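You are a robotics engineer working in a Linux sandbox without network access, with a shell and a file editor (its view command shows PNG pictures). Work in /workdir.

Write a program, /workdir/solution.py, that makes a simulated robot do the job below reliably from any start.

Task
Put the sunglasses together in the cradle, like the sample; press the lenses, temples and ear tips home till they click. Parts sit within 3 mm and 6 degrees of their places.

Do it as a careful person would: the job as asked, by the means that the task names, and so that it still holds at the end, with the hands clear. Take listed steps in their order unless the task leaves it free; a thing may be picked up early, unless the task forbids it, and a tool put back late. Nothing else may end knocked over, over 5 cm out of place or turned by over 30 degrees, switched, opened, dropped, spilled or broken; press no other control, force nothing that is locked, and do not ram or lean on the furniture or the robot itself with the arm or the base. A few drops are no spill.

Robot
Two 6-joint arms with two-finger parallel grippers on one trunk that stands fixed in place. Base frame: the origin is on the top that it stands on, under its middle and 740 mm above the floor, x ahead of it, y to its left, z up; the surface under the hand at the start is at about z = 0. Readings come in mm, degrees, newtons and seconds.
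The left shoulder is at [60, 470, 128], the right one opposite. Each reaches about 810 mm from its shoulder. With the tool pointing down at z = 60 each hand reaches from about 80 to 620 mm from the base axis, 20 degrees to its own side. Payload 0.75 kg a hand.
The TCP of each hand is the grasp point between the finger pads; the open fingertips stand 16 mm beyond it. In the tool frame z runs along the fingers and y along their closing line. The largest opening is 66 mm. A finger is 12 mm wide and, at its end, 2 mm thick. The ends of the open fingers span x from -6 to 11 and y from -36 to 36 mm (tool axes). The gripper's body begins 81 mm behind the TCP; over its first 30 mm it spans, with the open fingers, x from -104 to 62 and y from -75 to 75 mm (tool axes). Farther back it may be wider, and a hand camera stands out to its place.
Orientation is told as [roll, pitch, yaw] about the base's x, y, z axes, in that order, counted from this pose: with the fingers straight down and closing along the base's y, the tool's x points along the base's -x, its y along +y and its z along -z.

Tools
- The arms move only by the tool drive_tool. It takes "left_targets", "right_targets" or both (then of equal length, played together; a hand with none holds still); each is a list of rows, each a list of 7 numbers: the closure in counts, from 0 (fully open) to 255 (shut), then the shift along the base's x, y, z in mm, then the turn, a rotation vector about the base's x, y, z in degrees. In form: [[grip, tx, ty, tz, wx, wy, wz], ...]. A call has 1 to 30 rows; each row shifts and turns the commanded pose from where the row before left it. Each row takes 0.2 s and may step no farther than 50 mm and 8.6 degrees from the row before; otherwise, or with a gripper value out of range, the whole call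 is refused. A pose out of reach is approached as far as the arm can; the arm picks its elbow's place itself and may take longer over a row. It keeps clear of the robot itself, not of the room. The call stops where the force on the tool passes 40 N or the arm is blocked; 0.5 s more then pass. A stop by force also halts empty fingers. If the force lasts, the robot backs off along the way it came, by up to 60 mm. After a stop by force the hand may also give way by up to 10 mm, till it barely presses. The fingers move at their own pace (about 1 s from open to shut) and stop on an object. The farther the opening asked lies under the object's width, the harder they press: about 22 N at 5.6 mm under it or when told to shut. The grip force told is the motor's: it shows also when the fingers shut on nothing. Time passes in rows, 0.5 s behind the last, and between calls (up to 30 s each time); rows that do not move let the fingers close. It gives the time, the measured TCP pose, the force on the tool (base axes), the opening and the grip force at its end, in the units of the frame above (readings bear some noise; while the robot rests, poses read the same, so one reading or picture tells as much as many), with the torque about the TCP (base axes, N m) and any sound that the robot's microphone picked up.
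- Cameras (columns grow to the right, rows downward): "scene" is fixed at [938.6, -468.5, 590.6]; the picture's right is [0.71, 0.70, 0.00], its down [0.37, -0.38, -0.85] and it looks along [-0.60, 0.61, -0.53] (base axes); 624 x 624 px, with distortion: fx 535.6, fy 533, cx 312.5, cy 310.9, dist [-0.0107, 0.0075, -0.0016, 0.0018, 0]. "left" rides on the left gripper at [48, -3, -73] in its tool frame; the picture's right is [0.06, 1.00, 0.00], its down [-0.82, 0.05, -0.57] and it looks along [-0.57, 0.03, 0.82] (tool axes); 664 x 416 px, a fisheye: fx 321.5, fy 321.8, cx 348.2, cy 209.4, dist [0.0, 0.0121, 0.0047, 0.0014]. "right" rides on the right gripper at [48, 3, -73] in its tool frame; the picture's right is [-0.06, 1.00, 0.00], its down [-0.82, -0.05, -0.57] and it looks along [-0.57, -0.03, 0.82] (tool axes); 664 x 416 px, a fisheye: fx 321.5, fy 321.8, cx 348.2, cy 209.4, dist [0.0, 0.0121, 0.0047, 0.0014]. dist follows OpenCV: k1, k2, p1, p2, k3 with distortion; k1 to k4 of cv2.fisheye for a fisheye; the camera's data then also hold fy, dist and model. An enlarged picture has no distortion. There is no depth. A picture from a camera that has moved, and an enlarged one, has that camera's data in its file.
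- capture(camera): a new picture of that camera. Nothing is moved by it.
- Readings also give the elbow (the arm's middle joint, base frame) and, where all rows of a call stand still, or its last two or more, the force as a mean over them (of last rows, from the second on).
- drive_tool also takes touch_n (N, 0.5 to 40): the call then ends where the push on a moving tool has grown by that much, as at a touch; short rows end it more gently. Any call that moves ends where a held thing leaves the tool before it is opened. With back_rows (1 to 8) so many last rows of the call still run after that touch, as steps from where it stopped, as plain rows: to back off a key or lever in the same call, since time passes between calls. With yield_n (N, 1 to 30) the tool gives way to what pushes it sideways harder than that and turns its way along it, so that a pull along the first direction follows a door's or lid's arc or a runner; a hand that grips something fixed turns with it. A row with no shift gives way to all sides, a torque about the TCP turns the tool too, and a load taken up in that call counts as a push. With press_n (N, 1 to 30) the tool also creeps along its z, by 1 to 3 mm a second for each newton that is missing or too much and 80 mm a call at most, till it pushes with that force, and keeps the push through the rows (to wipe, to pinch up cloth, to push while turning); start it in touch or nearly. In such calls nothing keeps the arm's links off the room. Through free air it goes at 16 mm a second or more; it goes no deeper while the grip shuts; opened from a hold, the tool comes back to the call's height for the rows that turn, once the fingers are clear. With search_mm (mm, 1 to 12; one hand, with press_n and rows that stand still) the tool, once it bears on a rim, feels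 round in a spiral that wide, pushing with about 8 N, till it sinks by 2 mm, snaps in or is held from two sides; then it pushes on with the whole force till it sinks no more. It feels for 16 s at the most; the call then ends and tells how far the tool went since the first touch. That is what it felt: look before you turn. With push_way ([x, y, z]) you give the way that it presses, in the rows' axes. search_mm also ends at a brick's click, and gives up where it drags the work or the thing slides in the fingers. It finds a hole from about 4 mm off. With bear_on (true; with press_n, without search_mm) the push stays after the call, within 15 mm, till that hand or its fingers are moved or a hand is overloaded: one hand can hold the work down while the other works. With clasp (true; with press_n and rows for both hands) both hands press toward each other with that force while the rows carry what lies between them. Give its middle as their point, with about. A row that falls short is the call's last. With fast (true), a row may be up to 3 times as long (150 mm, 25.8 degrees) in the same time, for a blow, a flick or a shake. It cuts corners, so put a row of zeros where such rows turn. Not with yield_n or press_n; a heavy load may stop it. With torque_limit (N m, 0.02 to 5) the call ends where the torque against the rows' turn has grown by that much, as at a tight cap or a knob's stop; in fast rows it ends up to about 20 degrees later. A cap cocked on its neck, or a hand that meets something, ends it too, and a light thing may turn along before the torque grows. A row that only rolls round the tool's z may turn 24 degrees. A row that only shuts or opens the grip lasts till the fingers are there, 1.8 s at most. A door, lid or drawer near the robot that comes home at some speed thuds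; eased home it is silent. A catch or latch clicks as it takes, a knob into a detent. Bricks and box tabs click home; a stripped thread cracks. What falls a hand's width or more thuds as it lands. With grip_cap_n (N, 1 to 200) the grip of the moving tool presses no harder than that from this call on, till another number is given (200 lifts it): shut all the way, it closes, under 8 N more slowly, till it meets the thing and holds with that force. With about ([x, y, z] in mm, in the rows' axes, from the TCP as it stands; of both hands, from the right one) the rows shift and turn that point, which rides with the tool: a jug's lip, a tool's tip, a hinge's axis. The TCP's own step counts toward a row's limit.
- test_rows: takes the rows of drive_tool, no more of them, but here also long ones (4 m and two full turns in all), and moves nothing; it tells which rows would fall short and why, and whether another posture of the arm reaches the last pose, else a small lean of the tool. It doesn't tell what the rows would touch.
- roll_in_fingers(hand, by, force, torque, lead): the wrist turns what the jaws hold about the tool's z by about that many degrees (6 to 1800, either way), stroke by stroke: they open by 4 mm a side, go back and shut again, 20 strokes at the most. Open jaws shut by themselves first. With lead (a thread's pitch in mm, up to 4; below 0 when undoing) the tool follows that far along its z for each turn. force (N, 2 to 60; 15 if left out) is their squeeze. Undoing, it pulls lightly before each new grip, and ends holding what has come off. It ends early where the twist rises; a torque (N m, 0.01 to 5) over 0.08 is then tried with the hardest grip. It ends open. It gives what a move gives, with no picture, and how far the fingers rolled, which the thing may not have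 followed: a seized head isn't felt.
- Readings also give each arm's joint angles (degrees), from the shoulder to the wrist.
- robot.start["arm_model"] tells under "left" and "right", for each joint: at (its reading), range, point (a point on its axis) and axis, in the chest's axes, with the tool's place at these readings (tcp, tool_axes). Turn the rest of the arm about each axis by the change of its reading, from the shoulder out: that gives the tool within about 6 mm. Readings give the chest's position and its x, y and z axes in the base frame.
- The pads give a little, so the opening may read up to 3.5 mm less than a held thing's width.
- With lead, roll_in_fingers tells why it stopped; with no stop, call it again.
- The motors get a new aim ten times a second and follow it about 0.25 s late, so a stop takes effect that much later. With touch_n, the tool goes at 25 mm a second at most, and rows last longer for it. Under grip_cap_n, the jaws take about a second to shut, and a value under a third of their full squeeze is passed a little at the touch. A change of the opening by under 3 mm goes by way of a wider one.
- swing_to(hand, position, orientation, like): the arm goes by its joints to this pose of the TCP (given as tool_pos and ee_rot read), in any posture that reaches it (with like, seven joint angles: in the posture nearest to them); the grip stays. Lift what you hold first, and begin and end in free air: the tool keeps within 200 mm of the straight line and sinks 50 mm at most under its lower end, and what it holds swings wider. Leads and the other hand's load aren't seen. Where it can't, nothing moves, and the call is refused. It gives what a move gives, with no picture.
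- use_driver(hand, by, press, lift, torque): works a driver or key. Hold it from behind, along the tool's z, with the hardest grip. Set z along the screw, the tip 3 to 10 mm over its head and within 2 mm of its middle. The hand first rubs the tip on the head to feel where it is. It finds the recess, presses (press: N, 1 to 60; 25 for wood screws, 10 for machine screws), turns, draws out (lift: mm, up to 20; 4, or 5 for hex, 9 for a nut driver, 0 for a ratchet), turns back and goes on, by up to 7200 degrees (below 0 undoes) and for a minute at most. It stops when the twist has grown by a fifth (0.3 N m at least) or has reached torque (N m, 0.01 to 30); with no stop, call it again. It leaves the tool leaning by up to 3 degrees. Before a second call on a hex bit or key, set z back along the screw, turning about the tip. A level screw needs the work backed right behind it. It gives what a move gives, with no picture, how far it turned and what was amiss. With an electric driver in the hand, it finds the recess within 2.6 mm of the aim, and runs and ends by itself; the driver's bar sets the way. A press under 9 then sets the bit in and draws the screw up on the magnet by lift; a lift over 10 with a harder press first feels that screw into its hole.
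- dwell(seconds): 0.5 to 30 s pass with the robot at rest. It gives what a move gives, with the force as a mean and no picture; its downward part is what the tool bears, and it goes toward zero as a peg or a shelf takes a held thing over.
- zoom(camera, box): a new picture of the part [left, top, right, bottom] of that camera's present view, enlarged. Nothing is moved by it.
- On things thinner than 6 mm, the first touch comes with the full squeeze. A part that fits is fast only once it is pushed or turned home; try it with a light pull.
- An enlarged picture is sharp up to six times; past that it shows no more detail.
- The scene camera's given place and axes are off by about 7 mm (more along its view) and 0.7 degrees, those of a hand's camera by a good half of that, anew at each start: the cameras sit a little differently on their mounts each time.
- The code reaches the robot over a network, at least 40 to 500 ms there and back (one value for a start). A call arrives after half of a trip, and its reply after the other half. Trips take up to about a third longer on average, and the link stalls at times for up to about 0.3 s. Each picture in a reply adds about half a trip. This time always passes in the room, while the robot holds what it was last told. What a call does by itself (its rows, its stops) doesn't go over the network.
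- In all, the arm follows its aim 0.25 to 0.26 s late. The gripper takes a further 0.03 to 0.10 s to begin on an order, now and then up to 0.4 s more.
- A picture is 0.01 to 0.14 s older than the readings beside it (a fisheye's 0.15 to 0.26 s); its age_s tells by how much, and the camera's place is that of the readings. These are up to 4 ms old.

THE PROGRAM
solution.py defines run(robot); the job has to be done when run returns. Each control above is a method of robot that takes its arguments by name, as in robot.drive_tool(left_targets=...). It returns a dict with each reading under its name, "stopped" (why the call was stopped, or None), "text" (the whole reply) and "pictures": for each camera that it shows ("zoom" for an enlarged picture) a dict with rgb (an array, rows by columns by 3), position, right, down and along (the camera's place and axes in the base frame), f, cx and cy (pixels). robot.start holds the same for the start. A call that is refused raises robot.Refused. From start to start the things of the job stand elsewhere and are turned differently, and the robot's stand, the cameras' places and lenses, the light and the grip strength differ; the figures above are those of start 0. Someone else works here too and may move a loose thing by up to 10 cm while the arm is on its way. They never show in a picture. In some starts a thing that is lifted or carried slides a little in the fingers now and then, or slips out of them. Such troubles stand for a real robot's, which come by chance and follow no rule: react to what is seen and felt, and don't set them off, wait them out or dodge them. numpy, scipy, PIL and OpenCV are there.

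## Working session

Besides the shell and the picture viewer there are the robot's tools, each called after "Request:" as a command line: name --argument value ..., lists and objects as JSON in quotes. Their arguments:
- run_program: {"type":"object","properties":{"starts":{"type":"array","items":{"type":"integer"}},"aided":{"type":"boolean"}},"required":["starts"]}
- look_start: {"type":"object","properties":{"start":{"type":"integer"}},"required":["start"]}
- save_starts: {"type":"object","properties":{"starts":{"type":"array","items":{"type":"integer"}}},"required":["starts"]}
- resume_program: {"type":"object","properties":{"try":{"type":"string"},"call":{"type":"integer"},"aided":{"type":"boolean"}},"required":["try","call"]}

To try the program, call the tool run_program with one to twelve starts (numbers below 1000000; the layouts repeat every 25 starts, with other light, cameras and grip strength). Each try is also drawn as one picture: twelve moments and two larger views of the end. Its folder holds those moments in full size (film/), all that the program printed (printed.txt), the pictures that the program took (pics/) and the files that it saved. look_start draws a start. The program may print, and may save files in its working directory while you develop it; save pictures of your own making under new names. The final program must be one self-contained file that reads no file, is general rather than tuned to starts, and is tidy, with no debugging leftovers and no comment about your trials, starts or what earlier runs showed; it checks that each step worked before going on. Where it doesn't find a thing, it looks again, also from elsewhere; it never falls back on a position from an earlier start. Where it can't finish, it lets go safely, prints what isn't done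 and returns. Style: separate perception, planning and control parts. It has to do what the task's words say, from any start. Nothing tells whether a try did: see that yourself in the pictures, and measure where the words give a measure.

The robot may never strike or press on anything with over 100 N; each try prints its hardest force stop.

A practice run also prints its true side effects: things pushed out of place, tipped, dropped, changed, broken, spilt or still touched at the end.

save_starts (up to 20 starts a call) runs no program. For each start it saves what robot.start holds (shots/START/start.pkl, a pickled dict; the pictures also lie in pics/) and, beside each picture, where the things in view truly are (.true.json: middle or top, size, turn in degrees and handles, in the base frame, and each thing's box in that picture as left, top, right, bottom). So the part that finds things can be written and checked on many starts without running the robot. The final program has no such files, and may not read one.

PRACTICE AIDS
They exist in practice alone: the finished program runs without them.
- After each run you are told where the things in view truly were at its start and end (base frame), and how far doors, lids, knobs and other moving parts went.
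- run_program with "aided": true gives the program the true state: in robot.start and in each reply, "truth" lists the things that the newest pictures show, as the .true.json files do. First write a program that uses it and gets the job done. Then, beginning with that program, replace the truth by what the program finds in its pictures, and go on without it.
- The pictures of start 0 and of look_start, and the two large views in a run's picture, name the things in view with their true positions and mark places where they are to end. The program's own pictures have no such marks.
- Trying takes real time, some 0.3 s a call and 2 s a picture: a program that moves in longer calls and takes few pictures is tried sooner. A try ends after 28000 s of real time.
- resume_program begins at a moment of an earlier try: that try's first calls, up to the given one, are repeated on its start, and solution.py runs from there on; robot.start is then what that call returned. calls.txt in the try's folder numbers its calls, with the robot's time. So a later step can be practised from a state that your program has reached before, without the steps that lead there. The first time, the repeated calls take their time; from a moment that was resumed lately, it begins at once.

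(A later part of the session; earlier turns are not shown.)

View /tmp/m.jpg

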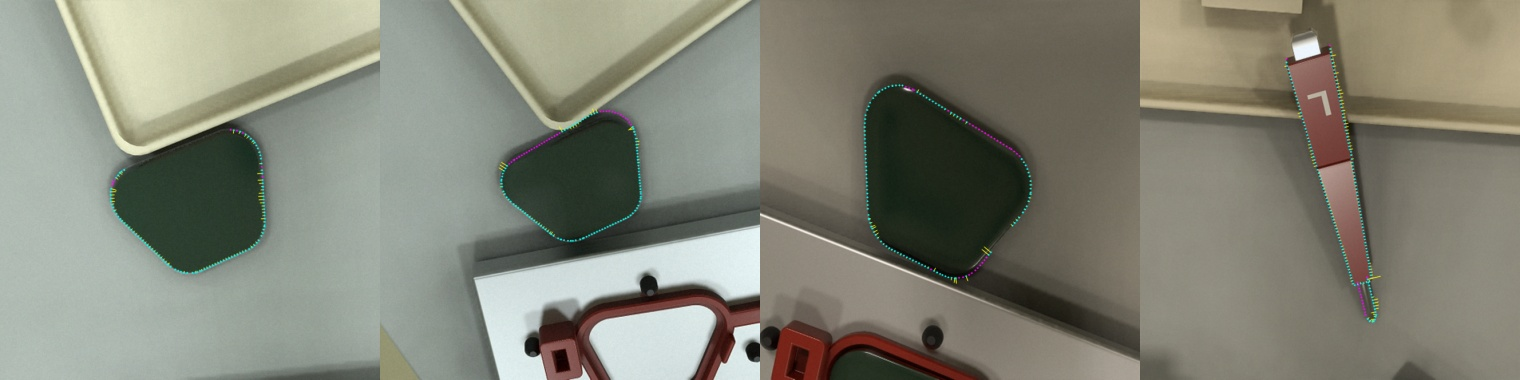

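```bash
cd /workdir && ls && wc -l src/*.py && cat dev/build.sh
```

```text
dev
pics
runs
shots
solution.py
src
start0
   115 src/a_geometry.py
   106 src/a_shape.py
    89 src/b_robot.py
   225 src/c_things.py
   252 src/d_edges.py
    47 src/d_search.py
    65 src/e_belief.py
   121 src/f_world.py
   187 src/g_eyes.py
   267 src/h_plan.py
   170 src/k_arm.py
   466 src/m_job.py
  2110 total
#!/bin/bash
cd /workdir; cat src/*.py dev/aid.py dev/h.py "$@" > solution.py; python3 -c "import ast;ast.parse(open('/workdir/solution.py').read())"
```

```bash
cd /workdir && cat src/m_job.py
```

```text
# ======================================================================================
# Control: the job.
# ======================================================================================

class Changed(Trouble):
    """Things are no longer as the plan took them to be."""


class GiveUp(Exception):
    """The job cannot be finished."""


class Job:
    """Mounts the parts one by one, and tries again where a step has not worked."""

    TRIES = 45
    MOST_TWIST = 2.5 * DEG
    KINDS = ["frame", "lens", "temple", "ear tip"]
    SURVEY = [(280, 330), (400, 90), (270, 190), (160, 130), (150, 280), (0, 240)]
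    SECOND_SURVEY = [(380, 400), (400, 200), (300, 40), (180, 30), (80, 180), (-40, 330), (-60, 160)]
    FEELING = [(0, 0), (0, 0), (0, 1.3), (0, -1.3), (0.9, 0), (-0.9, 0), (0, 2.6), (0, -2.6)]

    def __init__(self, robot):
        self.world = World(robot.start)
        self.eyes = Eyes(robot, self.world)
        self.arms = {side: Arm(robot, self.world, side) for side in SIDES}
        self.mounted, self.lost, self.failed = [], [], []
        self.stuck = self.latched_before = self.pops_before = 0

    def run(self):
        try:
            self.prepare()
            for _ in range(self.TRIES):
                with contextlib.suppress(Changed):
                    if len(self.mounted) < len(PARTS):
                        self.step()
        except (Trouble, GiveUp) as trouble:
            print(f"Stopped: {trouble}.")
        for arm in self.arms.values():
            with contextlib.suppress(Trouble):
                self.empty_hand(arm)
                arm.park()
        if len(self.mounted) < len(PARTS):
            print("Not mounted:", ", ".join(name for name in PARTS if name not in self.mounted))
        elif not self.all_clicked():
            print("All parts are in their seats, but one was not heard to click home.")

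    def step(self):
        """Make one transfer of the part that comes next."""
        for arm in self.arms.values():
            self.note_slip(arm)
        while self.lost:
            self.find_again(self.lost.pop())
        names = [name for name in PARTS if name not in self.mounted]
        kind = min((PARTS[name].kind for name in names), key=self.KINDS.index)
        held = [name for name in names if self.world.parents[name] in SIDES]
        name = (held or easiest_order(self.world, [name for name in names if PARTS[name].kind == kind]))[0]
        if not held:
            self.visit(self.nearer_side(name), name)
        planner = Planner(self.world, name, self.failed)
        transfer = planner.next_transfer() if PARTS[name].kind == kind else planner.put_down()
        if held and transfer is None:
            self.let_go(self.arms[self.world.parents[name]])
        elif transfer is None:
            self.stuck += 1
            if self.stuck > 2:
                raise GiveUp(f"no arm can take the {name} to its seat")
            self.lost.append(name)
        elif self.attempt(self.move, transfer) and transfer.goal is PARTS[name].seat:
            self.mounted.append(name)
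            self.finish([other for other in self.mounted[::-1] if PARTS[other].kind == kind])

    def finish(self, names):
        """Press mounted parts anew till all have clicked and none sits twisted."""
        for name in 3 * names:
            twisted = PARTS[name].kind == "ear tip" and abs(yaw_of(self.world.belief.poses[name])) > self.MOST_TWIST
            if twisted or not self.all_clicked():
                if transfer := Planner(self.world, name, self.failed).search([], [PARTS[name].seat]):
                    self.attempt(self.press_again, transfer)

    def attempt(self, action, transfer):
        """Do something by a transfer and tell whether it has worked. If it has not, get the hand clear."""
        print('TRANSFER', transfer.name, transfer.side, round(transfer.grip.width, 1), round(np.arcsin(-transfer.grip.tool[2, 0]) / DEG), round(transfer.cost, 2), transfer.goal.parent, action.__name__)  # DEV
        self.latched_before, self.pops_before = self.world.latched, self.world.pops
        try:
            action(self.use(transfer.side), transfer)
            return True
        except Trouble as trouble:
            print(f"{transfer.name}: {trouble}")
            if self.clicked():
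                self.world.put(transfer.name, transfer.goal.parent, transfer.goal.pose, spread(0.3, 0.7))
            elif not isinstance(trouble, Changed) or self.lost == [transfer.name]:
                place = self.world.locate(transfer.goal) if self.world.load(transfer.side) else self.world.pose(transfer.name)
                self.failed.append(place @ transfer.grip.tool)
            self.draw_back(self.arms[transfer.side], transfer)
            return self.clicked()

    def clicked(self):
        """Whether something has clicked home in the present attempt."""
        return self.world.latched > self.latched_before

    def all_clicked(self, *more):
        """Whether the mounted parts, and some more, have been heard to click. The frame has no click."""
        return self.world.latched >= len({*self.mounted, *more} - {"frame"})

    def use(self, side):
        """An arm, with the other one out of its way."""
        self.arms[OTHER_SIDE[side]].park()
        return self.arms[side]

    def nearer_side(self, name):
        return SIDES[int(self.world.pose(name)[1, 3] < 0)]

    # Finding things.

    def prepare(self):
        """Find the things, and learn by them how the arms' readings err."""
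        self.eyes.search("scene", ["sample"], 0.6)
        for arm in self.arms.values():
            arm.aim[1] -= 4 * DEG
            arm.anchor()
        for arm in self.arms.values():
            arm.park()
        for arm in self.arms.values():
            self.check_camera(arm)
        missing = [name for name in ("sample", "frame", "lens tray", "temple tray", "cradle") if name not in self.world.parents]
        missing = self.survey(missing, self.SURVEY, 0.7)
        if set(missing) - {"sample"}:
            missing = self.survey(missing, self.SECOND_SURVEY + self.SURVEY, 0.5)
        if set(missing) - {"sample"}:
            raise GiveUp("not found: " + ", ".join(missing))
        for side in SIDES:
            with contextlib.suppress(Changed):
                self.visit(side, "cradle")
            if not missing and side == self.nearer_side("sample") and self.face(side, self.world.pose("sample")[:2, 3], 340):
                self.eyes.search(side, ["sample"], 0.6)
        self.arms[SIDES[-1]].park()
        for name in ("frame", "cradle"):
            self.eyes.look("scene", name)

    def check_camera(self, arm):
        """Look at the fingers, over another background if they do not show clearly."""
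        seen = 0
        for x, y in self.SURVEY:
            for opening in (20, 50):
                arm.open_to(opening)
                seen += self.eyes.look_at_fingers(arm.side)
            if seen >= 2:
                break
            self.face(arm.side, (x, y * np.sign(arm.linkage.shoulder[1])), 340)
        arm.open_to(FULL_OPENING)

    def face(self, side, target, height):
        """Take a hand's camera over a point of the table. Tells whether it got there."""
        q = viewpoint(self.world, side, target, height)
        if q is not None:
            with contextlib.suppress(Trouble):
                self.use(side).travel(q)
                if not self.world.load(side):
                    self.arms[side].open_to(FULL_OPENING)
                return True
        return False

    def survey(self, names, targets, least_score):
        """Look over each arm's half of the table. Tells which things are still missing."""
        for (side, way), (x, y) in itertools.product(zip(SIDES, (1, -1)), targets):
            if names and self.face(side, (x, y * way), 340):
                found = self.eyes.search(side, names, least_score)
                names = [name for name in names if name not in found]
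        return names

    def seek(self, name, everywhere=False):
        """Look for a thing near its last place, and then everywhere if so told. Tells whether it was found."""
        last, side = self.world.pose(name)[:2, 3], self.nearer_side(name)
        sides = sorted((side, OTHER_SIDE[side]), key=lambda side: bool(self.world.load(side)))
        views = [(side, target) for side in sides for target in (last, *disc(*last, 90, 4))
                 if norm(target - self.world.linkages[side].shoulder[:2]) < 750]
        far = [np.array((x, y * way)) for x, y in self.SURVEY + self.SECOND_SURVEY for way in (1, -1) if everywhere]
        views += [(SIDES[int(target[1] < 0)], target) for target in sorted(far, key=lambda target: norm(target - last))]
        return any(self.face(side, target, 280) and self.eyes.search(side, [name], 0.55) for side, target in views)

    def find_again(self, name):
        """Look for a thing at its place, then for what it was on, and then for the thing by itself."""
        world, root = self.world, self.world.root(name)

        def in_place(least_support):
            side = self.nearer_side(name)
            if name == root or not self.face(side, world.pose(name)[:2, 3], 230):
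                return False
            before = world.snapshot()
            seen = self.eyes.track(side, name) and max(self.eyes.look(eye, name).support for eye in (side, "scene")) > least_support
            if not seen:
                world.restore(before)
            return seen

        if not (in_place(0.75) or name != root and self.seek(root) and in_place(0.75)
                or self.seek(name) or in_place(0.5) or self.seek(name, everywhere=True)):
            raise GiveUp(f"the {name} is not found")
        self.mounted = [other for other in self.mounted if world.parents[other] is not None]

    def visit(self, side, name):
        """Look at a thing from above if this arm does not know its place well; of things in one tray, at the clearest first."""
        world = self.world
        if self.eyes.unsureness(side, name) > 4 and self.face(side, world.pose(name)[:2, 3], 230):
            for other in world.family("temple tray"):
                if world.parents[name] == "temple tray" and other != name and other.endswith("ear tip"):
                    self.eyes.look(side, other)
            self.see(side, name)

    def see(self, side, name, points=None, margin=10.0):
        if not self.eyes.track(side, name, points, margin):
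            self.lost.append(name)
            raise Changed(f"the {name} is not seen where it was")

    # Handling parts.

    def move(self, arm, transfer):
        """Take a part to a transfer's goal, and press it home if that is its seat."""
        world, name, seat = self.world, transfer.name, PARTS[transfer.name].seat
        if not world.load(arm.side):
            self.approach(arm, transfer)
            self.lift(arm, transfer)
        if not any(self.lower(arm, transfer, offset) for offset in self.FEELING):
            raise Trouble("it does not go into its place")
        if transfer.goal is not seat:
            self.release(arm, transfer, spread(1.5, 3))
        elif PARTS[name].kind in ("frame", "lens"):
            self.release(arm, transfer, spread((1.2, 1.2, 0.3), (0.5, 0.5, 2)))
        if transfer.goal is seat and name != "frame":
            self.press_home(arm, transfer)
            return
        arm.glide(backed(arm.tool, transfer.grip.retreat))
        self.see(arm.side, name)
        if transfer.goal is seat and norm(difference(world.belief.poses[name], seat.pose) / spread((3, 3, 1.5), (2, 1.2, 5))) > 1:
            raise Trouble("it does not lie flat between the pegs")

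    def press_again(self, arm, transfer):
        self.approach(arm, transfer)
        self.press_home(arm, transfer)

    def draw_back(self, arm, transfer):
        """Get a hand clear after a trouble, with the part if it still holds it."""
        world, grip = self.world, transfer.grip
        near = norm(difference(arm.tool, world.pose(transfer.name) @ grip.tool)[:3])
        with contextlib.suppress(Trouble):
            arm.relax()
        self.note_slip(arm)
        with contextlib.suppress(Trouble):
            if not world.load(arm.side):
                arm.open_to(max(world.openings[arm.side], grip.width + 10))
                arm.glide(backed(arm.tool, max(grip.retreat - near, 5)))
        with contextlib.suppress(Trouble):
            arm.glide(shifted(arm.tool, Z * 30), 5)

    def note_slip(self, arm):
        if self.world.load(arm.side) and self.world.openings[arm.side] < 2:
            self.lose(self.world.load(arm.side))

    def lose(self, name):
        """A part that has left the fingers is taken to be in the place below them, or else on the table."""
        world, spot = self.world, self.world.pose(name)[:3, 3]
        world.lay(name, shifted(resting_poses(name)[0], spot * (1, 1, 0)))
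        for place in (PARTS[name].seat, PARTS[name].store):
            if place and norm((spot - world.locate(place)[:3, 3]) / (8, 8, 70)) < 1:
                world.put(name, place.parent, place.pose, spread((1, 1, 3), 2))
        self.lost.append(name)

    def empty_hand(self, arm):
        world = self.world
        for _ in range(3):
            if transfer := world.load(arm.side) and Planner(world, world.load(arm.side), self.failed).put_down():
                self.attempt(self.move, transfer)
        if world.load(arm.side):
            self.let_go(arm)

    def let_go(self, arm):
        """Open a hand just above a free place of the table, for a part that cannot be set down in any planned way."""
        world, name = self.world, self.world.load(arm.side)
        places = Planner(world, name).free_places(resting_poses(name))
        targets = sorted((place.pose[:2, 3] for place in places), key=lambda target: norm(target - arm.linkage.shoulder[:2]))
        if not any(self.face(arm.side, target, 200) for target in targets):
            arm.park()
        for _ in range(5):
            arm.glide(shifted(arm.tool, -Z * max(Room(world, arm.side).gap(arm.joints) - 4, 0)))
        arm.open_to(FULL_OPENING)
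        self.lose(name)
        arm.glide(shifted(arm.tool, Z * 60))

    def widest(self, arm, transfer, q):
        """How far to open round a part, so that some room is left behind the fingers."""
        room, width = Room(self.world, arm.side, transfer.name, other_arm=False), transfer.grip.width
        gaps = {slack: min(3, *(room.gaps(q, width + share * slack)[0] for share in (1, 1.5))) for slack in (17, 13, 9, 6)}
        return width + next(slack for slack, gap in gaps.items() if gap > max(gaps.values()) - 0.7)

    def approach(self, arm, transfer):
        """Bring the open fingers round a part."""
        name, side, grip = transfer.name, arm.side, transfer.grip

        def grasp():
            return self.world.pose(name) @ grip.tool

        self.visit(side, name)
        arm.open_to(self.widest(arm, transfer, arm.posture(grasp())))
        arm.travel(arm.posture(backed(grasp(), grip.retreat)))
        self.see(side, name, margin=20)
        arm.glide(backed(grasp(), grip.retreat - 12))
        arm.glide(backed(grasp(), 14))
        self.see(side, name)
        arm.settle(carry(backed(grasp(), 5), FINGERTIP), FINGERTIP, (1.5, 1.5, 2.5))
        arm.settle(carry(grasp(), FINGERTIP), FINGERTIP, (1.8, 1.8, 0.9))

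    def lift(self, arm, transfer):
        world, name, side = self.world, transfer.name, arm.side
        spot, opening = carry(world.pose(name) @ transfer.grip.tool, FINGERTIP), world.openings[side]
        arm.open_to(0)
        print('   crept', (carry(arm.tool, FINGERTIP) - spot).round(1))  # DEV
        # The arm creeps while the fingers shut, and a lens has little height to spare.
        if PARTS[name].kind == "lens" and abs(carry(arm.tool, FINGERTIP)[2] - spot[2]) > 1.2:
            arm.open_to(opening)
            arm.settle(spot, FINGERTIP, (2.5, 2.5, 0.7))
            arm.open_to(0)
        print('   width', world.openings[side])  # DEV
        if not -4 < world.openings[side] - transfer.grip.width < 2.5:
            raise Trouble("the fingers missed it")
        world.attach(name, side)
        give = spread((0.3, 1, 0.2), (2, 0.7, 2)) if PARTS[name].kind == "temple" else spread((0.7, 1.5, 0.4), (2, 2, 4))
        world.belief.loosen(name, give, transfer.grip.tool @ pose(None, FINGERTIP))
        arm.glide(shifted(arm.tool, Z * (transfer.origin.depth + 25)), 5)
        before = world.snapshot()
        if self.eyes.look(side, name).support < 0.68:
            world.restore(before)
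            self.see_load(arm, transfer)

    def above(self, transfer, height):
        """The tool's pose with its load at a height over the goal."""
        return shifted(self.world.locate(transfer.goal), Z * height) @ inverse(self.world.belief.poses[transfer.name])

    def see_load(self, arm, transfer):
        if self.world.openings[arm.side] < 2:
            raise Changed("it has slipped out of the fingers")
        near = [name for name in ("frame", "left temple", "right temple") if self.world.parents[name] in ("cradle", "frame")
                and norm(difference(self.world.pose(name), arm.tool)[:2]) < 100]
        if not self.eyes.look_at_load(arm.side, near):
            arm.glide(shifted(arm.tool, Z * 40))
            if not self.eyes.look_at_load(arm.side, near):
                self.let_go(arm)
                raise Changed("it is not seen how it lies in the fingers")
        if norm(difference(inverse(self.world.belief.poses[transfer.name]), transfer.grip.tool) / spread(5, 7)) > 1:
            raise Changed("it has slid in the fingers")

    def see_goal(self, arm, transfer, see):
        if transfer.goal.parent == "cradle":
            see(arm.side, "cradle", margin=5)
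        elif transfer.goal.parent in PARTS:
            see(arm.side, transfer.goal.parent, self.world.locate(transfer.goal)[None, :3, 3], 45)
        elif transfer.goal.parent == "temple tray":
            self.eyes.look(arm.side, "temple tray")

    def lower(self, arm, transfer, offset):
        """Bring a held part over its place and lower it into it. Where it lands on the rim, lift it again."""
        world, goal = self.world, transfer.goal
        arm.travel(arm.posture(self.above(transfer, goal.depth + 35)))
        self.see_load(arm, transfer)
        self.see_goal(arm, transfer, self.see)
        arm.glide(self.above(transfer, goal.depth + 9))
        self.see_goal(arm, transfer, self.eyes.track)
        engaged, play = max(goal.depth - 3, 2.5), 4.0
        if goal.parent == "frame" and PARTS[transfer.name].kind == "lens":
            # A lens goes into its rim only till the fingertips rest on that.
            tips = carry(inverse(world.belief.poses[transfer.name]), FINGERTIP + np.outer((-1, 1), X) * FINGERTIP_HALF_WIDTH)
            engaged, play = max(engaged, goal.depth + 0.8 - tips[:, 2].min()), 1.1
        nose, spot = world.belief.poses[transfer.name][:3, 3], carry(world.locate(goal), (*offset, 0))
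        for _ in range(3):
            arm.settle(spot + Z * (goal.depth + 2.5), nose, (0.6, 0.6, 1.6))
            for deeper in (0, 1.5, 3, 5):
                arm.nudge(spot + Z * (min(engaged, goal.depth - 1) - 1.5 - deeper) - carry(arm.tool, nose), nose, may_touch=True)
                miss = carry(arm.tool, nose) - spot
                print('   lower', offset, miss.round(2))  # DEV
                strayed = norm(miss[:2]) > 1 and deeper == 0 and miss[2] > goal.depth - 2
                if miss[2] < engaged or strayed or self.clicked():
                    break
            # A temple that has popped out would come along with an ear tip that is lifted from it.
            if miss[2] < engaged and norm(miss[:2]) < play or self.clicked() or world.pops > self.pops_before:
                return True
            for rise in (3, 4, 6):
                if carry(arm.tool, nose)[2] < spot[2] + goal.depth + 1:
                    arm.nudge(Z * (spot[2] + goal.depth + rise - carry(arm.tool, nose)[2]), nose, may_touch=True)
            if not strayed:
                break
        self.unsettle()
        arm.glide(self.above(transfer, goal.depth + 35))
        return False

    def unsettle(self):
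        """The cradle and the frame in it may have been pushed a little."""
        self.world.belief.loosen("cradle", spread((0.3, 0.3, 0), (0, 0, 0.15)))
        if self.world.parents["frame"] == "cradle":
            self.world.belief.loosen("frame", spread((0.6, 0.6, 0.05), (0.1, 0.05, 0.5)))

    def release(self, arm, transfer, doubt):
        arm.open_to(self.widest(arm, transfer, arm.joints), relaxing=True)
        self.world.put(transfer.name, transfer.goal.parent, transfer.goal.pose, doubt)
        self.unsettle()

    # Pressing parts home.

    def press_home(self, arm, transfer):
        lens = PARTS[transfer.name].kind == "lens"
        (self.press_lens if lens else self.press_gripped)(arm, transfer)
        with contextlib.suppress(Trouble):
            arm.glide(backed(arm.tool, transfer.grip.retreat))
            if PARTS[transfer.name].kind == "ear tip":
                # An ear tip may roll between the fingers, and so turn on its pin.
                self.world.belief.loosen(transfer.name, spread(0, (0, 0, 8)))
                self.eyes.look("scene", transfer.name)
            self.see(arm.side, "frame" if lens else transfer.name)

    def press(self, arm, name, spot, point):
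        """Push harder and harder till all has clicked. Tells whether the part has clicked, or at least gone all the way."""
        for force in (2, 4, 7, 10, 14):
            arm.push(spot, point, force)
            miss = carry(arm.tool, point) - spot
            print('   press', force, miss.round(2))  # DEV
            astray = miss[2] < -2.5 or norm(miss[:2]) > 5
            if astray and not self.clicked():
                raise Trouble("the push misses its seat")
            if astray or self.all_clicked(name) and (miss[2] < 1.3 or force > 4):
                break
        return self.clicked() or miss[2] < 0.7

    def press_gripped(self, arm, transfer):
        """Press a part in the fingers and let go while pressing. If it pops out then, grip and press it anew."""
        world, name, spot = self.world, transfer.name, self.world.locate(transfer.goal)[:3, 3]
        for _ in range(3):
            nose = carry(inverse(arm.tool), world.pose(name)[:3, 3])
            arm.open_to(0)
            twist = difference(world.locate(transfer.goal), world.pose(name))[5]
            if abs(twist) > self.MOST_TWIST / 2 and PARTS[name].kind == "ear tip":
                arm.glide(flat_pose(*spot, twist) @ shifted(arm.tool, -spot))
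            # An ear tip that has not clicked stays on its pin: lifting it could draw the temple out.
            if not self.press(arm, name, spot, nose) and PARTS[name].kind == "temple" and world.load(arm.side):
                raise Trouble("it does not click")
            pops = world.pops
            self.release(arm, transfer, spread(0.3 if self.all_clicked(name) else (0.3, 0.3, 3), 0.7))
            if world.pops == pops:
                return
            with contextlib.suppress(Trouble):
                arm.settle(spot, nose, (0.8, 0.8, 3))

    def press_lens(self, arm, transfer):
        """Press a lens that lies in its rim with the tips of the shut fingers."""
        spot = carry(self.world.pose(transfer.name), Z * LENS_THICKNESS)
        corner = FINGERTIP - X * FINGERTIP_HALF_WIDTH * np.tanh(20 * arm.tool[2, 0])
        arm.glide(shifted(arm.tool, Z * 16))
        arm.open_to(0)
        arm.settle(spot + Z * 5, corner, (2, 2, 2))
        clicked = self.press(arm, transfer.name, spot, corner)
        arm.relax()
        arm.glide(shifted(arm.tool, Z * 12))
        arm.open_to(FULL_OPENING - 10)
        if not clicked:
            raise Trouble("it does not click")


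def run(robot):
    Job(robot).run()
```

```bash
cd /workdir && cat src/h_plan.py src/k_arm.py
```

```text
# ======================================================================================
# Planning: free room, routes and grips.
# ======================================================================================

ROUTE_MARGIN = 16.0
TRANSFER_COST, FAILURE_COST, GRAZING_COST = 1.3, 2.0, 10.0


class Room:
    """The free room of one arm, among the things as they stand now."""

    def __init__(self, world, side, without=None, other_arm=True):
        self.world, self.side, self.linkage = world, side, world.linkages[side]
        self.load = world.load(side)
        left_out = [member for name in (self.load, without) if name for member in world.family(name)]
        names = [name for name in world.parents if name not in left_out]
        balls = [MAST_BALLS] + [np.pad(carry(world.pose(name), SHAPES[name].cloud), ((0, 0), (0, 1))) for name in names]
        self.rear = min([-150.0] + [world.pose(name)[0, 3] - 130 for name in world.parents])
        if other_arm:
            balls.append(arm_balls(world, OTHER_SIDE[side], world.joints[OTHER_SIDE[side]]))
        self.balls = np.vstack(balls)

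    def allows(self, q):
        """Whether the joints keep off their limits and the arm off its singular postures."""
        if q is None:
            return False
        low, high = self.linkage.limits.T
        inside = (q > low + 5 * DEG).all() and (q < high - 5 * DEG).all()
        return inside and q[2] > 30 * DEG and abs(q[3]) < 125 * DEG and q[4] > 20 * DEG

    def gaps(self, q, opening):
        """How far the fingers, and the rest of the arm, keep from everything."""
        tool, joints = self.world.tool(self.side, q), self.linkage.frames(q)[:, :3, 3]
        own = np.c_[np.vstack([joints[0] - np.outer((128, 83, 33), Z), np.linspace(joints[1], joints[2], 7)[:5]]),
                    (98, 84, 66, 56, 48, 42, 36, 30)]
        balls = np.vstack([own, self.balls])
        local = carry(inverse(tool), balls[:, :3])
        square = (local ** 2).sum(1)
        gaps = []
        for shape, near in ((fingers(round(opening)), square < 140 ** 2), (HAND_BODY, (square < 260 ** 2) & (local[:, 2] < -25))):
            near |= balls[:, 3] > 0
            corners = carry(tool, shape.points).min(0)
            gaps.append(min((shape.distances(local[near]) - balls[near, 3]).min(), corners[2], corners[0] - self.rear))
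        high = self.balls[self.balls[:, 2] > 45]
        forearm, offsets = unit(joints[3] - joints[2]), high[:, :3] - joints[2]
        offsets -= np.outer((offsets @ forearm).clip(0, FOREARM), forearm)
        return gaps[0], min(gaps[1], (np.linalg.norm(offsets, axis=1) - high[:, 3]).min() - 42, joints[2, 0] - self.rear)

    def gap(self, q):
        """The least gap of the arm and its load."""
        gap = min(self.gaps(q, self.world.openings[self.side]))
        if self.load:
            frame = self.world.tool(self.side, q) @ self.world.belief.poses[self.load]
            corners, local = SHAPES[self.load].points, carry(inverse(frame), self.balls[:, :3])
            outside = np.linalg.norm(local - local.clip(corners.min(0), corners.max(0)), axis=1)
            gap = min(gap, (outside - self.balls[:, 3]).min(), carry(frame, corners)[:, 2].min() - 10)
        return gap

    def route(self, start, goal):
        """Joint angles to pass through on a free way, or None."""
        margins = [min(self.gap(q) - 2, ROUTE_MARGIN) for q in (start, goal)]

        def free(first, last):
            shares = np.linspace(0, 1, int(sweep(first, last) / 18) + 2)
            for share in shares[np.argsort(np.arange(len(shares)) * 0.618 % 1)]:
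                q = first + share * (last - first)
                margin = min(ROUTE_MARGIN + 8, margins[0] + sweep(start, q) / 12, margins[1] + sweep(q, goal) / 12)
                if self.gap(q) < margin:
                    return False
            return True

        for rise in (0, 3, 6, 10, 15, 21, 28, 36):
            up = np.array([0, -rise * DEG, 0, 0, 0, 0])
            for way in ([start, (start + goal) / 2 + up, goal], [start, start + up, goal + up, goal]):
                if all(free(*leg) for leg in itertools.pairwise(way)):
                    return way
        return self._explore(start, goal, free)

    def _explore(self, start, goal, free):
        """Grow a tree of free legs from each end till they meet."""
        chance, trees = np.random.default_rng(0), ([[start]], [[goal]])
        for _ in range(400):
            q = start + (goal - start) * chance.uniform(0, 1, 6) + chance.normal((0, -12, 0, 0, 0, 0), 18) * DEG
            if self.allows(q) and self.gap(q) > ROUTE_MARGIN:
                nearest = [min(tree, key=lambda way: sweep(way[-1], q)) for tree in trees]
                joined = [free(way[-1], q) for way in nearest]
                if all(joined):
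                    return nearest[0] + [q] + nearest[1][::-1]
                for tree, way in itertools.compress(zip(trees, nearest), joined):
                    tree.append(way + [q])
        return None


def sweep(first, last):
    """About how far the hand's corners travel between two postures."""
    return norm((last - first) * (550, 550, 420, 170, 230, 110))


def arm_balls(world, side, q):
    """Balls that enclose an arm."""
    joints = world.linkages[side].frames(q)[:, :3, 3]
    links = np.vstack([np.linspace(joints[1], joints[2], 8), np.linspace(joints[2], joints[3], 8)])
    hand = np.array([(0, 0, -160, 50), (-65, 0, -110, 55), (45, 0, -85, 30)]
                    + [(0, way * y, z, radius) for way in (-1, 1) for y, z, radius in ((40, -95, 50), (42, -45, 38), (30, -5, 30))])
    return np.vstack([np.c_[links, np.full(16, 48)], np.c_[carry(world.tool(side, q), hand[:, :3]), hand[:, 3]]])


@dataclass
class Transfer:
    """How one arm takes a part from one place to another. The cost includes the transfers that are to follow."""
    name: str
    side: str
    grip: Grip
    origin: Place
    goal: Place
    cost: float


def strain(q, tool):
    """How badly a posture suits fine work: stretched, near the straight wrist, or leaning across the arm."""
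    across = tool[:3, 2] @ (-np.sin(q[0]), np.cos(q[0]), 0)
    return (32 * DEG / (q[2] - 11 * DEG)) ** 4 + (22 * DEG / q[4]) ** 3 + 2 * across ** 2 + 0.2 * (q[5] / np.pi) ** 4


class Planner:
    """Plans how a part gets to its seat, if need be by way of places where it is put down and gripped anew.
    It shuns the tool poses at which something has failed."""

    def __init__(self, world, name, failed=()):
        self.world, self.name, self.part, self.failed = world, name, PARTS[name], failed
        self.rooms = {side: Room(world, side, name, other_arm=False) for side in SIDES}
        self.origin = origin = Place(world.parents[name], world.belief.poses[name], self.part.seat.depth)
        self.holds, self.present_grip = list(itertools.product(SIDES, self.part.grips)), None
        if origin.parent in SIDES:
            self.present_grip = Grip(self.part.shape, inverse(origin.pose), world.openings[origin.parent] + 1)
            self.holds.append((origin.parent, self.present_grip))
        self.hold_costs = np.array([TRANSFER_COST + grip.cost for _, grip in self.holds])

    def next_transfer(self):
        """The first transfer of the best way to the seat, or None. A lens that has turned over is first taken
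        past the upright, just above the table, so that it tips back when it is let go."""
        if self.part.kind == "lens" and self.turned_over():
            return self.search([], self.free_places([pose(turn(Y * way * 68 * DEG), 50 * Z) for way in (1, -1)]))
        direct = self.search([], [self.part.seat])
        if direct and direct.cost < 3 * TRANSFER_COST:
            return direct
        return self.search(self.stopovers(), [self.part.seat])

    def turned_over(self):
        """Whether the part lies upside down, or is held from below."""
        return upside_down(self.origin.pose) != (self.origin.parent in SIDES)

    def put_down(self):
        """The transfer of a held part to some free place, or None."""
        return self.search([], self.stopovers())

    def search(self, stopovers, goals):
        """Find the cheapest way by reach alone, add what its room costs, and go on so till the cheapest way is a known one."""
        places, known = [self.origin, *stopovers, *goals], set()
        costs = np.array([self.strains(place) for place in places])
        while True:
            total, way = cheapest_way(costs, self.hold_costs, len(goals))
            if total == np.inf:
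                return None
            unknown = {(place, hold) for first, hold, last in way for place in (first, last)} - known
            if not unknown:
                return Transfer(self.name, *self.holds[way[0][1]], self.origin, places[way[0][2]], total)
            place, hold = min(unknown, key=lambda pair: 0 < pair[0] <= len(stopovers))
            costs[place, hold] += self.tightness(places[place], *self.holds[hold])
            known.add((place, hold))

    def strains(self, place):
        """For each hold, its strain at a place; infinite where it does not reach."""
        if place.parent in SIDES:
            return np.array([0 if grip is self.present_grip else np.inf for _, grip in self.holds])
        frame, result = self.world.locate(place), np.full(len(self.holds), np.inf)
        for number, (side, grip) in enumerate(self.holds):
            tool = shifted(frame @ grip.tool, Z * place.depth)
            if carry(tool, HAND_BODY.points)[:, 2].min() > place.depth + 5 and self.rooms[side].allows(q := self.rooms[side].linkage.solve(tool)):
                result[number] = strain(q, tool)
        return 0.3 * result if place is self.origin or place.depth == 0 else result + (place is not self.part.seat)

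    def tightness(self, place, side, grip):
        """A cost for how narrowly the hand gets to a place and away; infinite if it does not."""
        if place.parent in SIDES:
            return 0.0
        if grip is not self.present_grip and not grip.clean:
            return np.inf
        room, tool = self.rooms[side], self.world.locate(place) @ grip.tool
        stations = [(shifted(tool, 1.5 * Z), 5), (shifted(tool, Z * (place.depth + 30)), 0)]
        stations += [(backed(tool, share * grip.retreat), 14) for share in (0.5, 1)]
        q, cost, failures = None, 0.0, sum(norm(difference(tool, other) / spread(20, 20)) < 1 for other in self.failed)
        for tool, slack in stations:
            q = self.world.solve(side, tool, q)
            if not room.allows(q):
                return np.inf
            finger_gap, hand_gap = np.array(room.gaps(q, grip.width + slack)) + 2 * (grip is self.present_grip)
            if finger_gap < (-4 if place is self.origin else -0.5) or hand_gap < 5:
                return np.inf
            grazing = GRAZING_COST * (1 - finger_gap / 4) * (finger_gap < -0.5)
            cost = max(cost, (8 / hand_gap) ** 2 + 1 / max(finger_gap + 1.5, 1) + grazing)
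        return cost + FAILURE_COST * failures

    def stopovers(self):
        stores = [self.part.store] if self.part.store and self.origin.parent != self.part.store.parent else []
        return stores + self.free_places([rest for rest in resting_poses(self.name) if not upside_down(rest)])

    def free_places(self, rests, count=40):
        """Places for the part, in these poses, that keep clear of all edges and lie between the things, where there must be table."""
        world, chance, places = self.world, np.random.default_rng(0), []
        others = [(SHAPES[name], world.pose(name)) for name in world.parents if name != self.name]
        posts = np.array([(0, 0)] + [linkage.shoulder[:2] for linkage in world.linkages.values()])
        edges = np.vstack([carry(frame, shape.cloud) for shape, frame in others])
        table, edges = ConvexHull(np.vstack([posts, edges[edges[:, 2] < 5, :2]])).equations, KDTree(edges[:, :2])
        for rest in itertools.islice(itertools.cycle(rests), 6000):
            place = flat_pose(*chance.normal((220, 0, 0, 0), (150, 180, 0, 10))) @ rest
            points = carry(place, self.part.shape.cloud[::5])[:, :2]
            if ((points @ table[:, :2].T + table[:, 2]).max() < -5 and edges.query(points)[0].min() > 15
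                    and (np.linalg.norm(points[:, None] - posts, axis=2) > (80, 140, 140)).all()):
                ground = max(shape.height_at(carry(inverse(frame), place[:3, 3])) + frame[2, 3] for shape, frame in others)
                places.append(Place(None, shifted(place, Z * max(ground, 0)), 0.0))
                if len(places) == count:
                    break
        return places


def cheapest_way(costs, hold_costs, goal_count):
    """From the cost of each hold at each place, the least total from the first place to one of the last ones,
    and its steps as (place, hold, place)."""
    totals, ways = np.r_[0, np.full(len(costs) - 1, np.inf)], [[]] * len(costs)
    for _ in range(4):
        taking = totals[:, None] + costs
        origins, arriving = taking.argmin(0), taking.min(0) + hold_costs + costs
        ways = [ways[origins[hold]] + [(origins[hold], hold, place)] if arriving[place, hold] < totals[place] else ways[place]
                for place, hold in enumerate(arriving.argmin(1))]
        totals = np.minimum(totals, arriving.min(1))
    return min(zip(totals[::-1][:goal_count], ways[::-1]), default=(np.inf, []))


def easiest_order(world, names):
    """The order in which parts are least in each other's way."""
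    def cost(order):
        before, total = world.snapshot(), 0.0
        for name in order:
            transfer = Planner(world, name).search([], [PARTS[name].seat])
            total += transfer.cost if transfer else 8 * TRANSFER_COST
            world.put(name, PARTS[name].seat.parent, PARTS[name].seat.pose, spread(1, 1))
        world.restore(before)
        return total

    return min(itertools.permutations(names), key=cost)


def viewpoint(world, side, target, height):
    """A posture from which a hand's camera looks down on a point of the table, or None."""
    room, shoulder = Room(world, side, other_arm=False), world.linkages[side].shoulder[:2]
    way = np.asarray(target)[:2] - shoulder
    for drop, short in itertools.product((0, 25, 50, 80), (40, 90, 0, 150)):
        radius = np.clip(norm(way) - short, 200, 470 - short)
        lean = np.arctan2(norm(way) - radius + 48, height - drop + 73) - 17 * DEG
        rotation = turn(Z * np.arctan2(way[1], way[0])) @ turn(-Y * lean) @ TOOL_DOWN
        q = world.solve(side, pose(rotation, np.r_[shoulder + radius * unit(way), height - drop]))
        if room.allows(q) and room.gap(q) > 30:
            return q
    return None


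# ======================================================================================
# Control: one arm.
# ======================================================================================

class Trouble(Exception):
    """A step has not worked."""


class Arm:
    """The joints are soft: each rests off its aim by a sag, and by a band of friction against its motion."""

    BANDS = np.array([0.29, 0.62, 0.5, 0.06, 0.08, 0.26]) * DEG
    STIFFNESS = np.array([43, 265, 227, 20, 37, 10.4]) * 1000
    UNBORNE_WEIGHT, TOUCH_FORCE = 9.5, 9.0

    def __init__(self, robot, world, side):
        self.robot, self.world, self.side, self.linkage = robot, world, side, world.linkages[side]
        self.closure, self.bias, self.anchored = 0, np.zeros(6), False
        self.aim = self.aim_for(self.joints)

    @property
    def joints(self):
        return self.world.joints[self.side]

    @property
    def tool(self):
        return self.world.tool(self.side)

    @property
    def pull(self):
        """How far each joint's aim draws it against its friction."""
        return self.aim - self.aim_for(self.joints)

    @property
    def touching(self):
        """Whether the hand bears on something; only the upward force shows clearly through the friction."""
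        return self.world.forces[self.side][2] > self.TOUCH_FORCE

    def aim_for(self, q):
        """The aim that makes up for the sag at a posture."""
        return q + self.bias + self.UNBORNE_WEIGHT * self.linkage.jacobian(q, -HAND_LENGTH * Z)[2] / self.STIFFNESS

    def bounded(self, change, most):
        """A change of the joints, scaled down so that it moves the hand by some mm at the most."""
        motion = self.linkage.jacobian(self.joints) @ change
        return change * min(most / (norm(motion * np.repeat((1, HAND_LENGTH), 3)) + 1e-9), 1)

    def adjust_bias(self, change):
        """The bias is kept within bounds, so that an arm that has met something does not push ever harder."""
        if not self.touching:
            self.bias = self.bounded(self.bias + self.bounded(change, 6), 14)

    def anchor(self):
        """Make the robot's commanded pose, which no reading tells, the known aim."""
        tool = self.linkage.tool(self.aim)
        angles = Rotation.from_matrix(tool[:3, :3] @ TOOL_DOWN).as_euler("xyz", degrees=True)
        with contextlib.suppress(self.robot.Refused):
            self.world.note(self.robot.swing_to(hand=self.side, position=tool[:3, 3].tolist(), orientation=angles.tolist()))
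            self.anchored = True

    def drive(self, aims):
        """Run a row for each of these joint aims."""
        for first in range(0, len(aims), 30):
            tools = [self.linkage.tool(q) for q in [self.aim, *aims[first:first + 30]]]
            steps = [difference(after, before) / spread(1, 1) for before, after in itertools.pairwise(tools)]
            try:
                reply = self.robot.drive_tool(**{self.side + "_targets": [[self.closure, *step.tolist()] for step in steps]})
            except self.robot.Refused as refusal:
                raise Trouble(f"the {self.side} arm refused: {refusal}") from refusal
            self.world.note(reply)
            self.aim = aims[first + len(steps) - 1]
            if reply["stopped"] or "out of reach" in reply["text"]:
                self.aim, self.anchored = self.aim_for(self.joints), False
                raise Trouble(f"the {self.side} arm stopped: {reply['stopped'] or 'out of reach'}")

    def follow(self, postures):
        """Pass through postures, a row for each, leading every joint by its friction."""
        leads = [self.pull.clip(-self.BANDS, self.BANDS)]
        for step in np.diff([self.joints, *postures], axis=0):
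            leads.append((leads[-1] + 4 * step).clip(-self.BANDS, self.BANDS))
        self.drive([self.aim_for(q) + lead for q, lead in zip(postures, leads[1:])])
        self.adjust_bias(postures[-1] - self.joints)

    def travel(self, goal):
        """Go to a posture by a free route."""
        if not self.anchored:
            self.anchor()
        if sweep(goal, self.joints) < 25:
            return
        way = Room(self.world, self.side).route(self.joints, goal)
        if way is None:
            raise Trouble(f"the {self.side} arm has no free way")
        fine = np.vstack([np.linspace(first, last, int(sweep(first, last) / 8) + 2) for first, last in itertools.pairwise(way)])
        steps = np.array([difference(*pair) for pair in itertools.pairwise(map(self.linkage.tool, fine))]) / spread(38, 7)
        times = np.r_[0, np.cumsum(np.linalg.norm(steps.reshape(-1, 2, 3), axis=2).max(1))]
        marks = np.r_[np.arange(0.5, times[-1] - 0.3), max(times[-1] - 0.3, 0), times[-1]]
        self.bias = np.zeros(6)
        self.follow(np.array([np.interp(marks, times, joint) for joint in fine.T]).T)

    def park(self):
        heading = turn(Z * 10 * DEG * -np.sign(self.linkage.shoulder[1]))
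        q = self.linkage.solve(pose(heading @ turn(Y * 10 * DEG) @ TOOL_DOWN, self.linkage.shoulder + heading @ (270, 0, 160)))
        self.travel(q)

    def posture(self, tool, near=None):
        q = self.world.solve(self.side, tool, near)
        if q is None:
            raise Trouble(f"a place is out of the {self.side} arm's reach")
        return q

    def glide(self, goal, stride=10.0):
        """Take the tool straight to a pose, to within a few mm."""
        start, way = self.tool, difference(goal, self.tool)
        count = int(max(norm(way[:3]) / stride, norm(way[3:]) / (5 * DEG))) + 1
        tools = [pose(turn(step[3:]) @ start[:3, :3], start[:3, 3] + step[:3]) for step in np.linspace(0, way, count + 1)[1:]]
        self.follow(np.array([self.posture(tool, self.joints) for tool in tools]))

    def nudge(self, way, point, may_touch=False):
        """Move a point of the tool by a few mm. The command only shifts, which keeps the wrist steady."""
        before, pull, chance = self.joints, self.pull, np.random.default_rng(0)
        to_joints = np.linalg.inv(self.linkage.jacobian(self.aim))[:, :3]
        to_point = self.linkage.jacobian(before, point)[:3]
        best, noise = np.zeros(3), 0.7 * np.vstack([np.eye(3), -np.eye(3)])[:, None]
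        for size in (5, 1.5, 0.5):
            steps = best + chance.normal(0, size, (600, 3))
            pulls = pull + (steps + noise) @ to_joints.T
            misses = (pulls - pulls.clip(-0.9 * self.BANDS, 0.9 * self.BANDS)) @ to_point.T - way
            best = steps[((misses ** 2).mean(0) + 0.004 * steps ** 2).sum(1).argmin()]
        aim = self.linkage.solve(shifted(self.linkage.tool(self.aim), best), self.aim)
        if aim is None:
            raise Trouble(f"the {self.side} arm is stretched out")
        self.drive([aim])
        if not may_touch:
            pull, moved_by = self.pull, self.joints - before
            expected = np.where(abs(moved_by) > 0.1 * DEG, np.sign(moved_by) * self.BANDS, pull.clip(-self.BANDS, self.BANDS))
            self.adjust_bias(pull - (0.4 * pull + 0.6 * expected).clip(-self.BANDS, self.BANDS))

    def settle(self, spot, point, tolerance):
        """Bring a point of the tool to a spot in free air, unless something pops out on the way."""
        pops = self.world.pops
        for leeway in np.linspace(1, 1.6, 15):
            miss = spot - carry(self.tool, point)
            print('     settle', miss.round(2))  # DEV
            if touching := self.touching:
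                self.relax()
            if norm(miss / tolerance) < (3 if touching else leeway) or self.world.pops > pops:
                return
            if touching and miss[2] < 0:
                break
            self.nudge(miss, point)
        raise Trouble(f"the {self.side} hand does not get to its place")

    def push(self, spot, point, force):
        """Push a point of the tool down toward a spot, so that it bears on it with a force."""
        q = self.posture(shifted(self.tool, spot - carry(self.tool, point)), self.joints)
        give = -force * self.linkage.jacobian(q, point)[2] / self.STIFFNESS
        aim = self.aim_for(q) + give + self.BANDS * np.tanh(3 * give / self.BANDS)
        self.drive([(self.aim + aim) / 2, aim])

    def relax(self):
        self.drive(np.linspace(self.aim, self.aim_for(self.joints), 3)[1:])

    def open_to(self, opening, relaxing=False):
        before, self.closure = self.closure, int(np.clip(round(255 * (1 - opening / FULL_OPENING)), 0, 255))
        if relaxing:
            self.relax()
        elif self.closure != before:
            self.drive([self.aim])
```

```bash
cd /workdir && cat dev/p1.py && time python3 dev/p1.py 0 7 10 22 23 24 2>&1 | tail -50
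```

```text
exec(open('/workdir/dev/lib2.py').read())
def chain(w,n):
    for k in range(5):
        o=Planner(w,n).next_transfer()
        if not o: print(' -----',end='|'); break
        e=[w.solve(o.side,F@o.grip.tool)[2]/DEG for F in (w.pose(n),w.locate(o.goal))]; e=''.join(f' {c}{v:.0f}' for c,v in zip('og',e) if v<48)
        print(f'{n[0].upper()}{o.side[0]}{o.grip.width:.0f}/{np.arcsin(-o.grip.tool[2,0])/DEG:.0f}'+e+(f' {o.cost-1.3:.1f}' if k==0 else ''),end='|' if o.goal is PARTS[n].seat else '>' if o.goal.parent is None else '>T>')
        w.put(n,o.goal.parent,o.goal.pose,spread(1,1))
        if o.goal is PARTS[n].seat: break
    w.put(n,PARTS[n].seat.parent,PARTS[n].seat.pose,spread(1,1))
def layout(s):
    st=pickle.load(open(f'/workdir/shots/{s}/start.pkl','rb')); w=World(st); put_truth(w,pickle.load(open(f'/workdir/shots/{s}/truth.pkl','rb'))); return w
if sys.argv[0].endswith('p1.py'):
  for s in (map(int,sys.argv[1:]) if sys.argv[1:] else range(25)):
    w=layout(s); t0=time.time(); print(f'{s:2d}',end=' |')
    for kind in ('frame','lens','temple','ear tip'):
        for n in easiest_order(w,[n for n in PARTS if PARTS[n].kind==kind]): chain(w,n)
    print(f'{time.time()-t0:.0f}s',flush=True)
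 0 |Fr17/22 0.9|Lr37/-0 2.5>Ll37/-4|Rr37/24 2.2|Rl6/10 0.6|Ll6/-0 0.4|Ll10/9 0.5|Rl10/9 0.6|4s
 7 |Fl17/-7 0.7|Lr37/-0 2.6>Ll37/4|Rr37/-0 3.1>Rl37/12|Ll6/5 0.6|Rl13/25 1.4|Ll10/-0 0.5|Rl10/35 1.2|6s
10 |Fr17/-0 2.0>Fl17/-0|Lr37/-0 2.5>Ll37/-0|Rr37/-0 2.5>Rl37/-4|Rl6/5 0.6|Ll6/-0 0.4|Ll10/9 0.5|Rl10/-0 0.4|9s
22 |Fr17/22 1.2|Lr37/-4 0.7|Rr37/-16 3.6>Rr37/-4|Rl6/15 0.8|Ll6/15 0.8|Ll10/18 0.9|Rl10/9 0.6|5s
23 |Fl17/7 0.9|Ll37/-12 1.3|Rl37/-16 3.5>Rl37/4|Rr12/-5 2.0|Lr6/-5 0.6|Rr10/18 1.2|Lr10/9 0.6|6s
24 |Fr17/-0 0.5|Lr37/-0 0.7|Rr37/-16 3.6>Rr37/-4|Rl6/15 1.3|Ll6/10 0.6|Ll10/18 0.7|Rl10/9 0.6|5s
real	0m36.264s
user	0m36.075s
sys	0m0.116s
```

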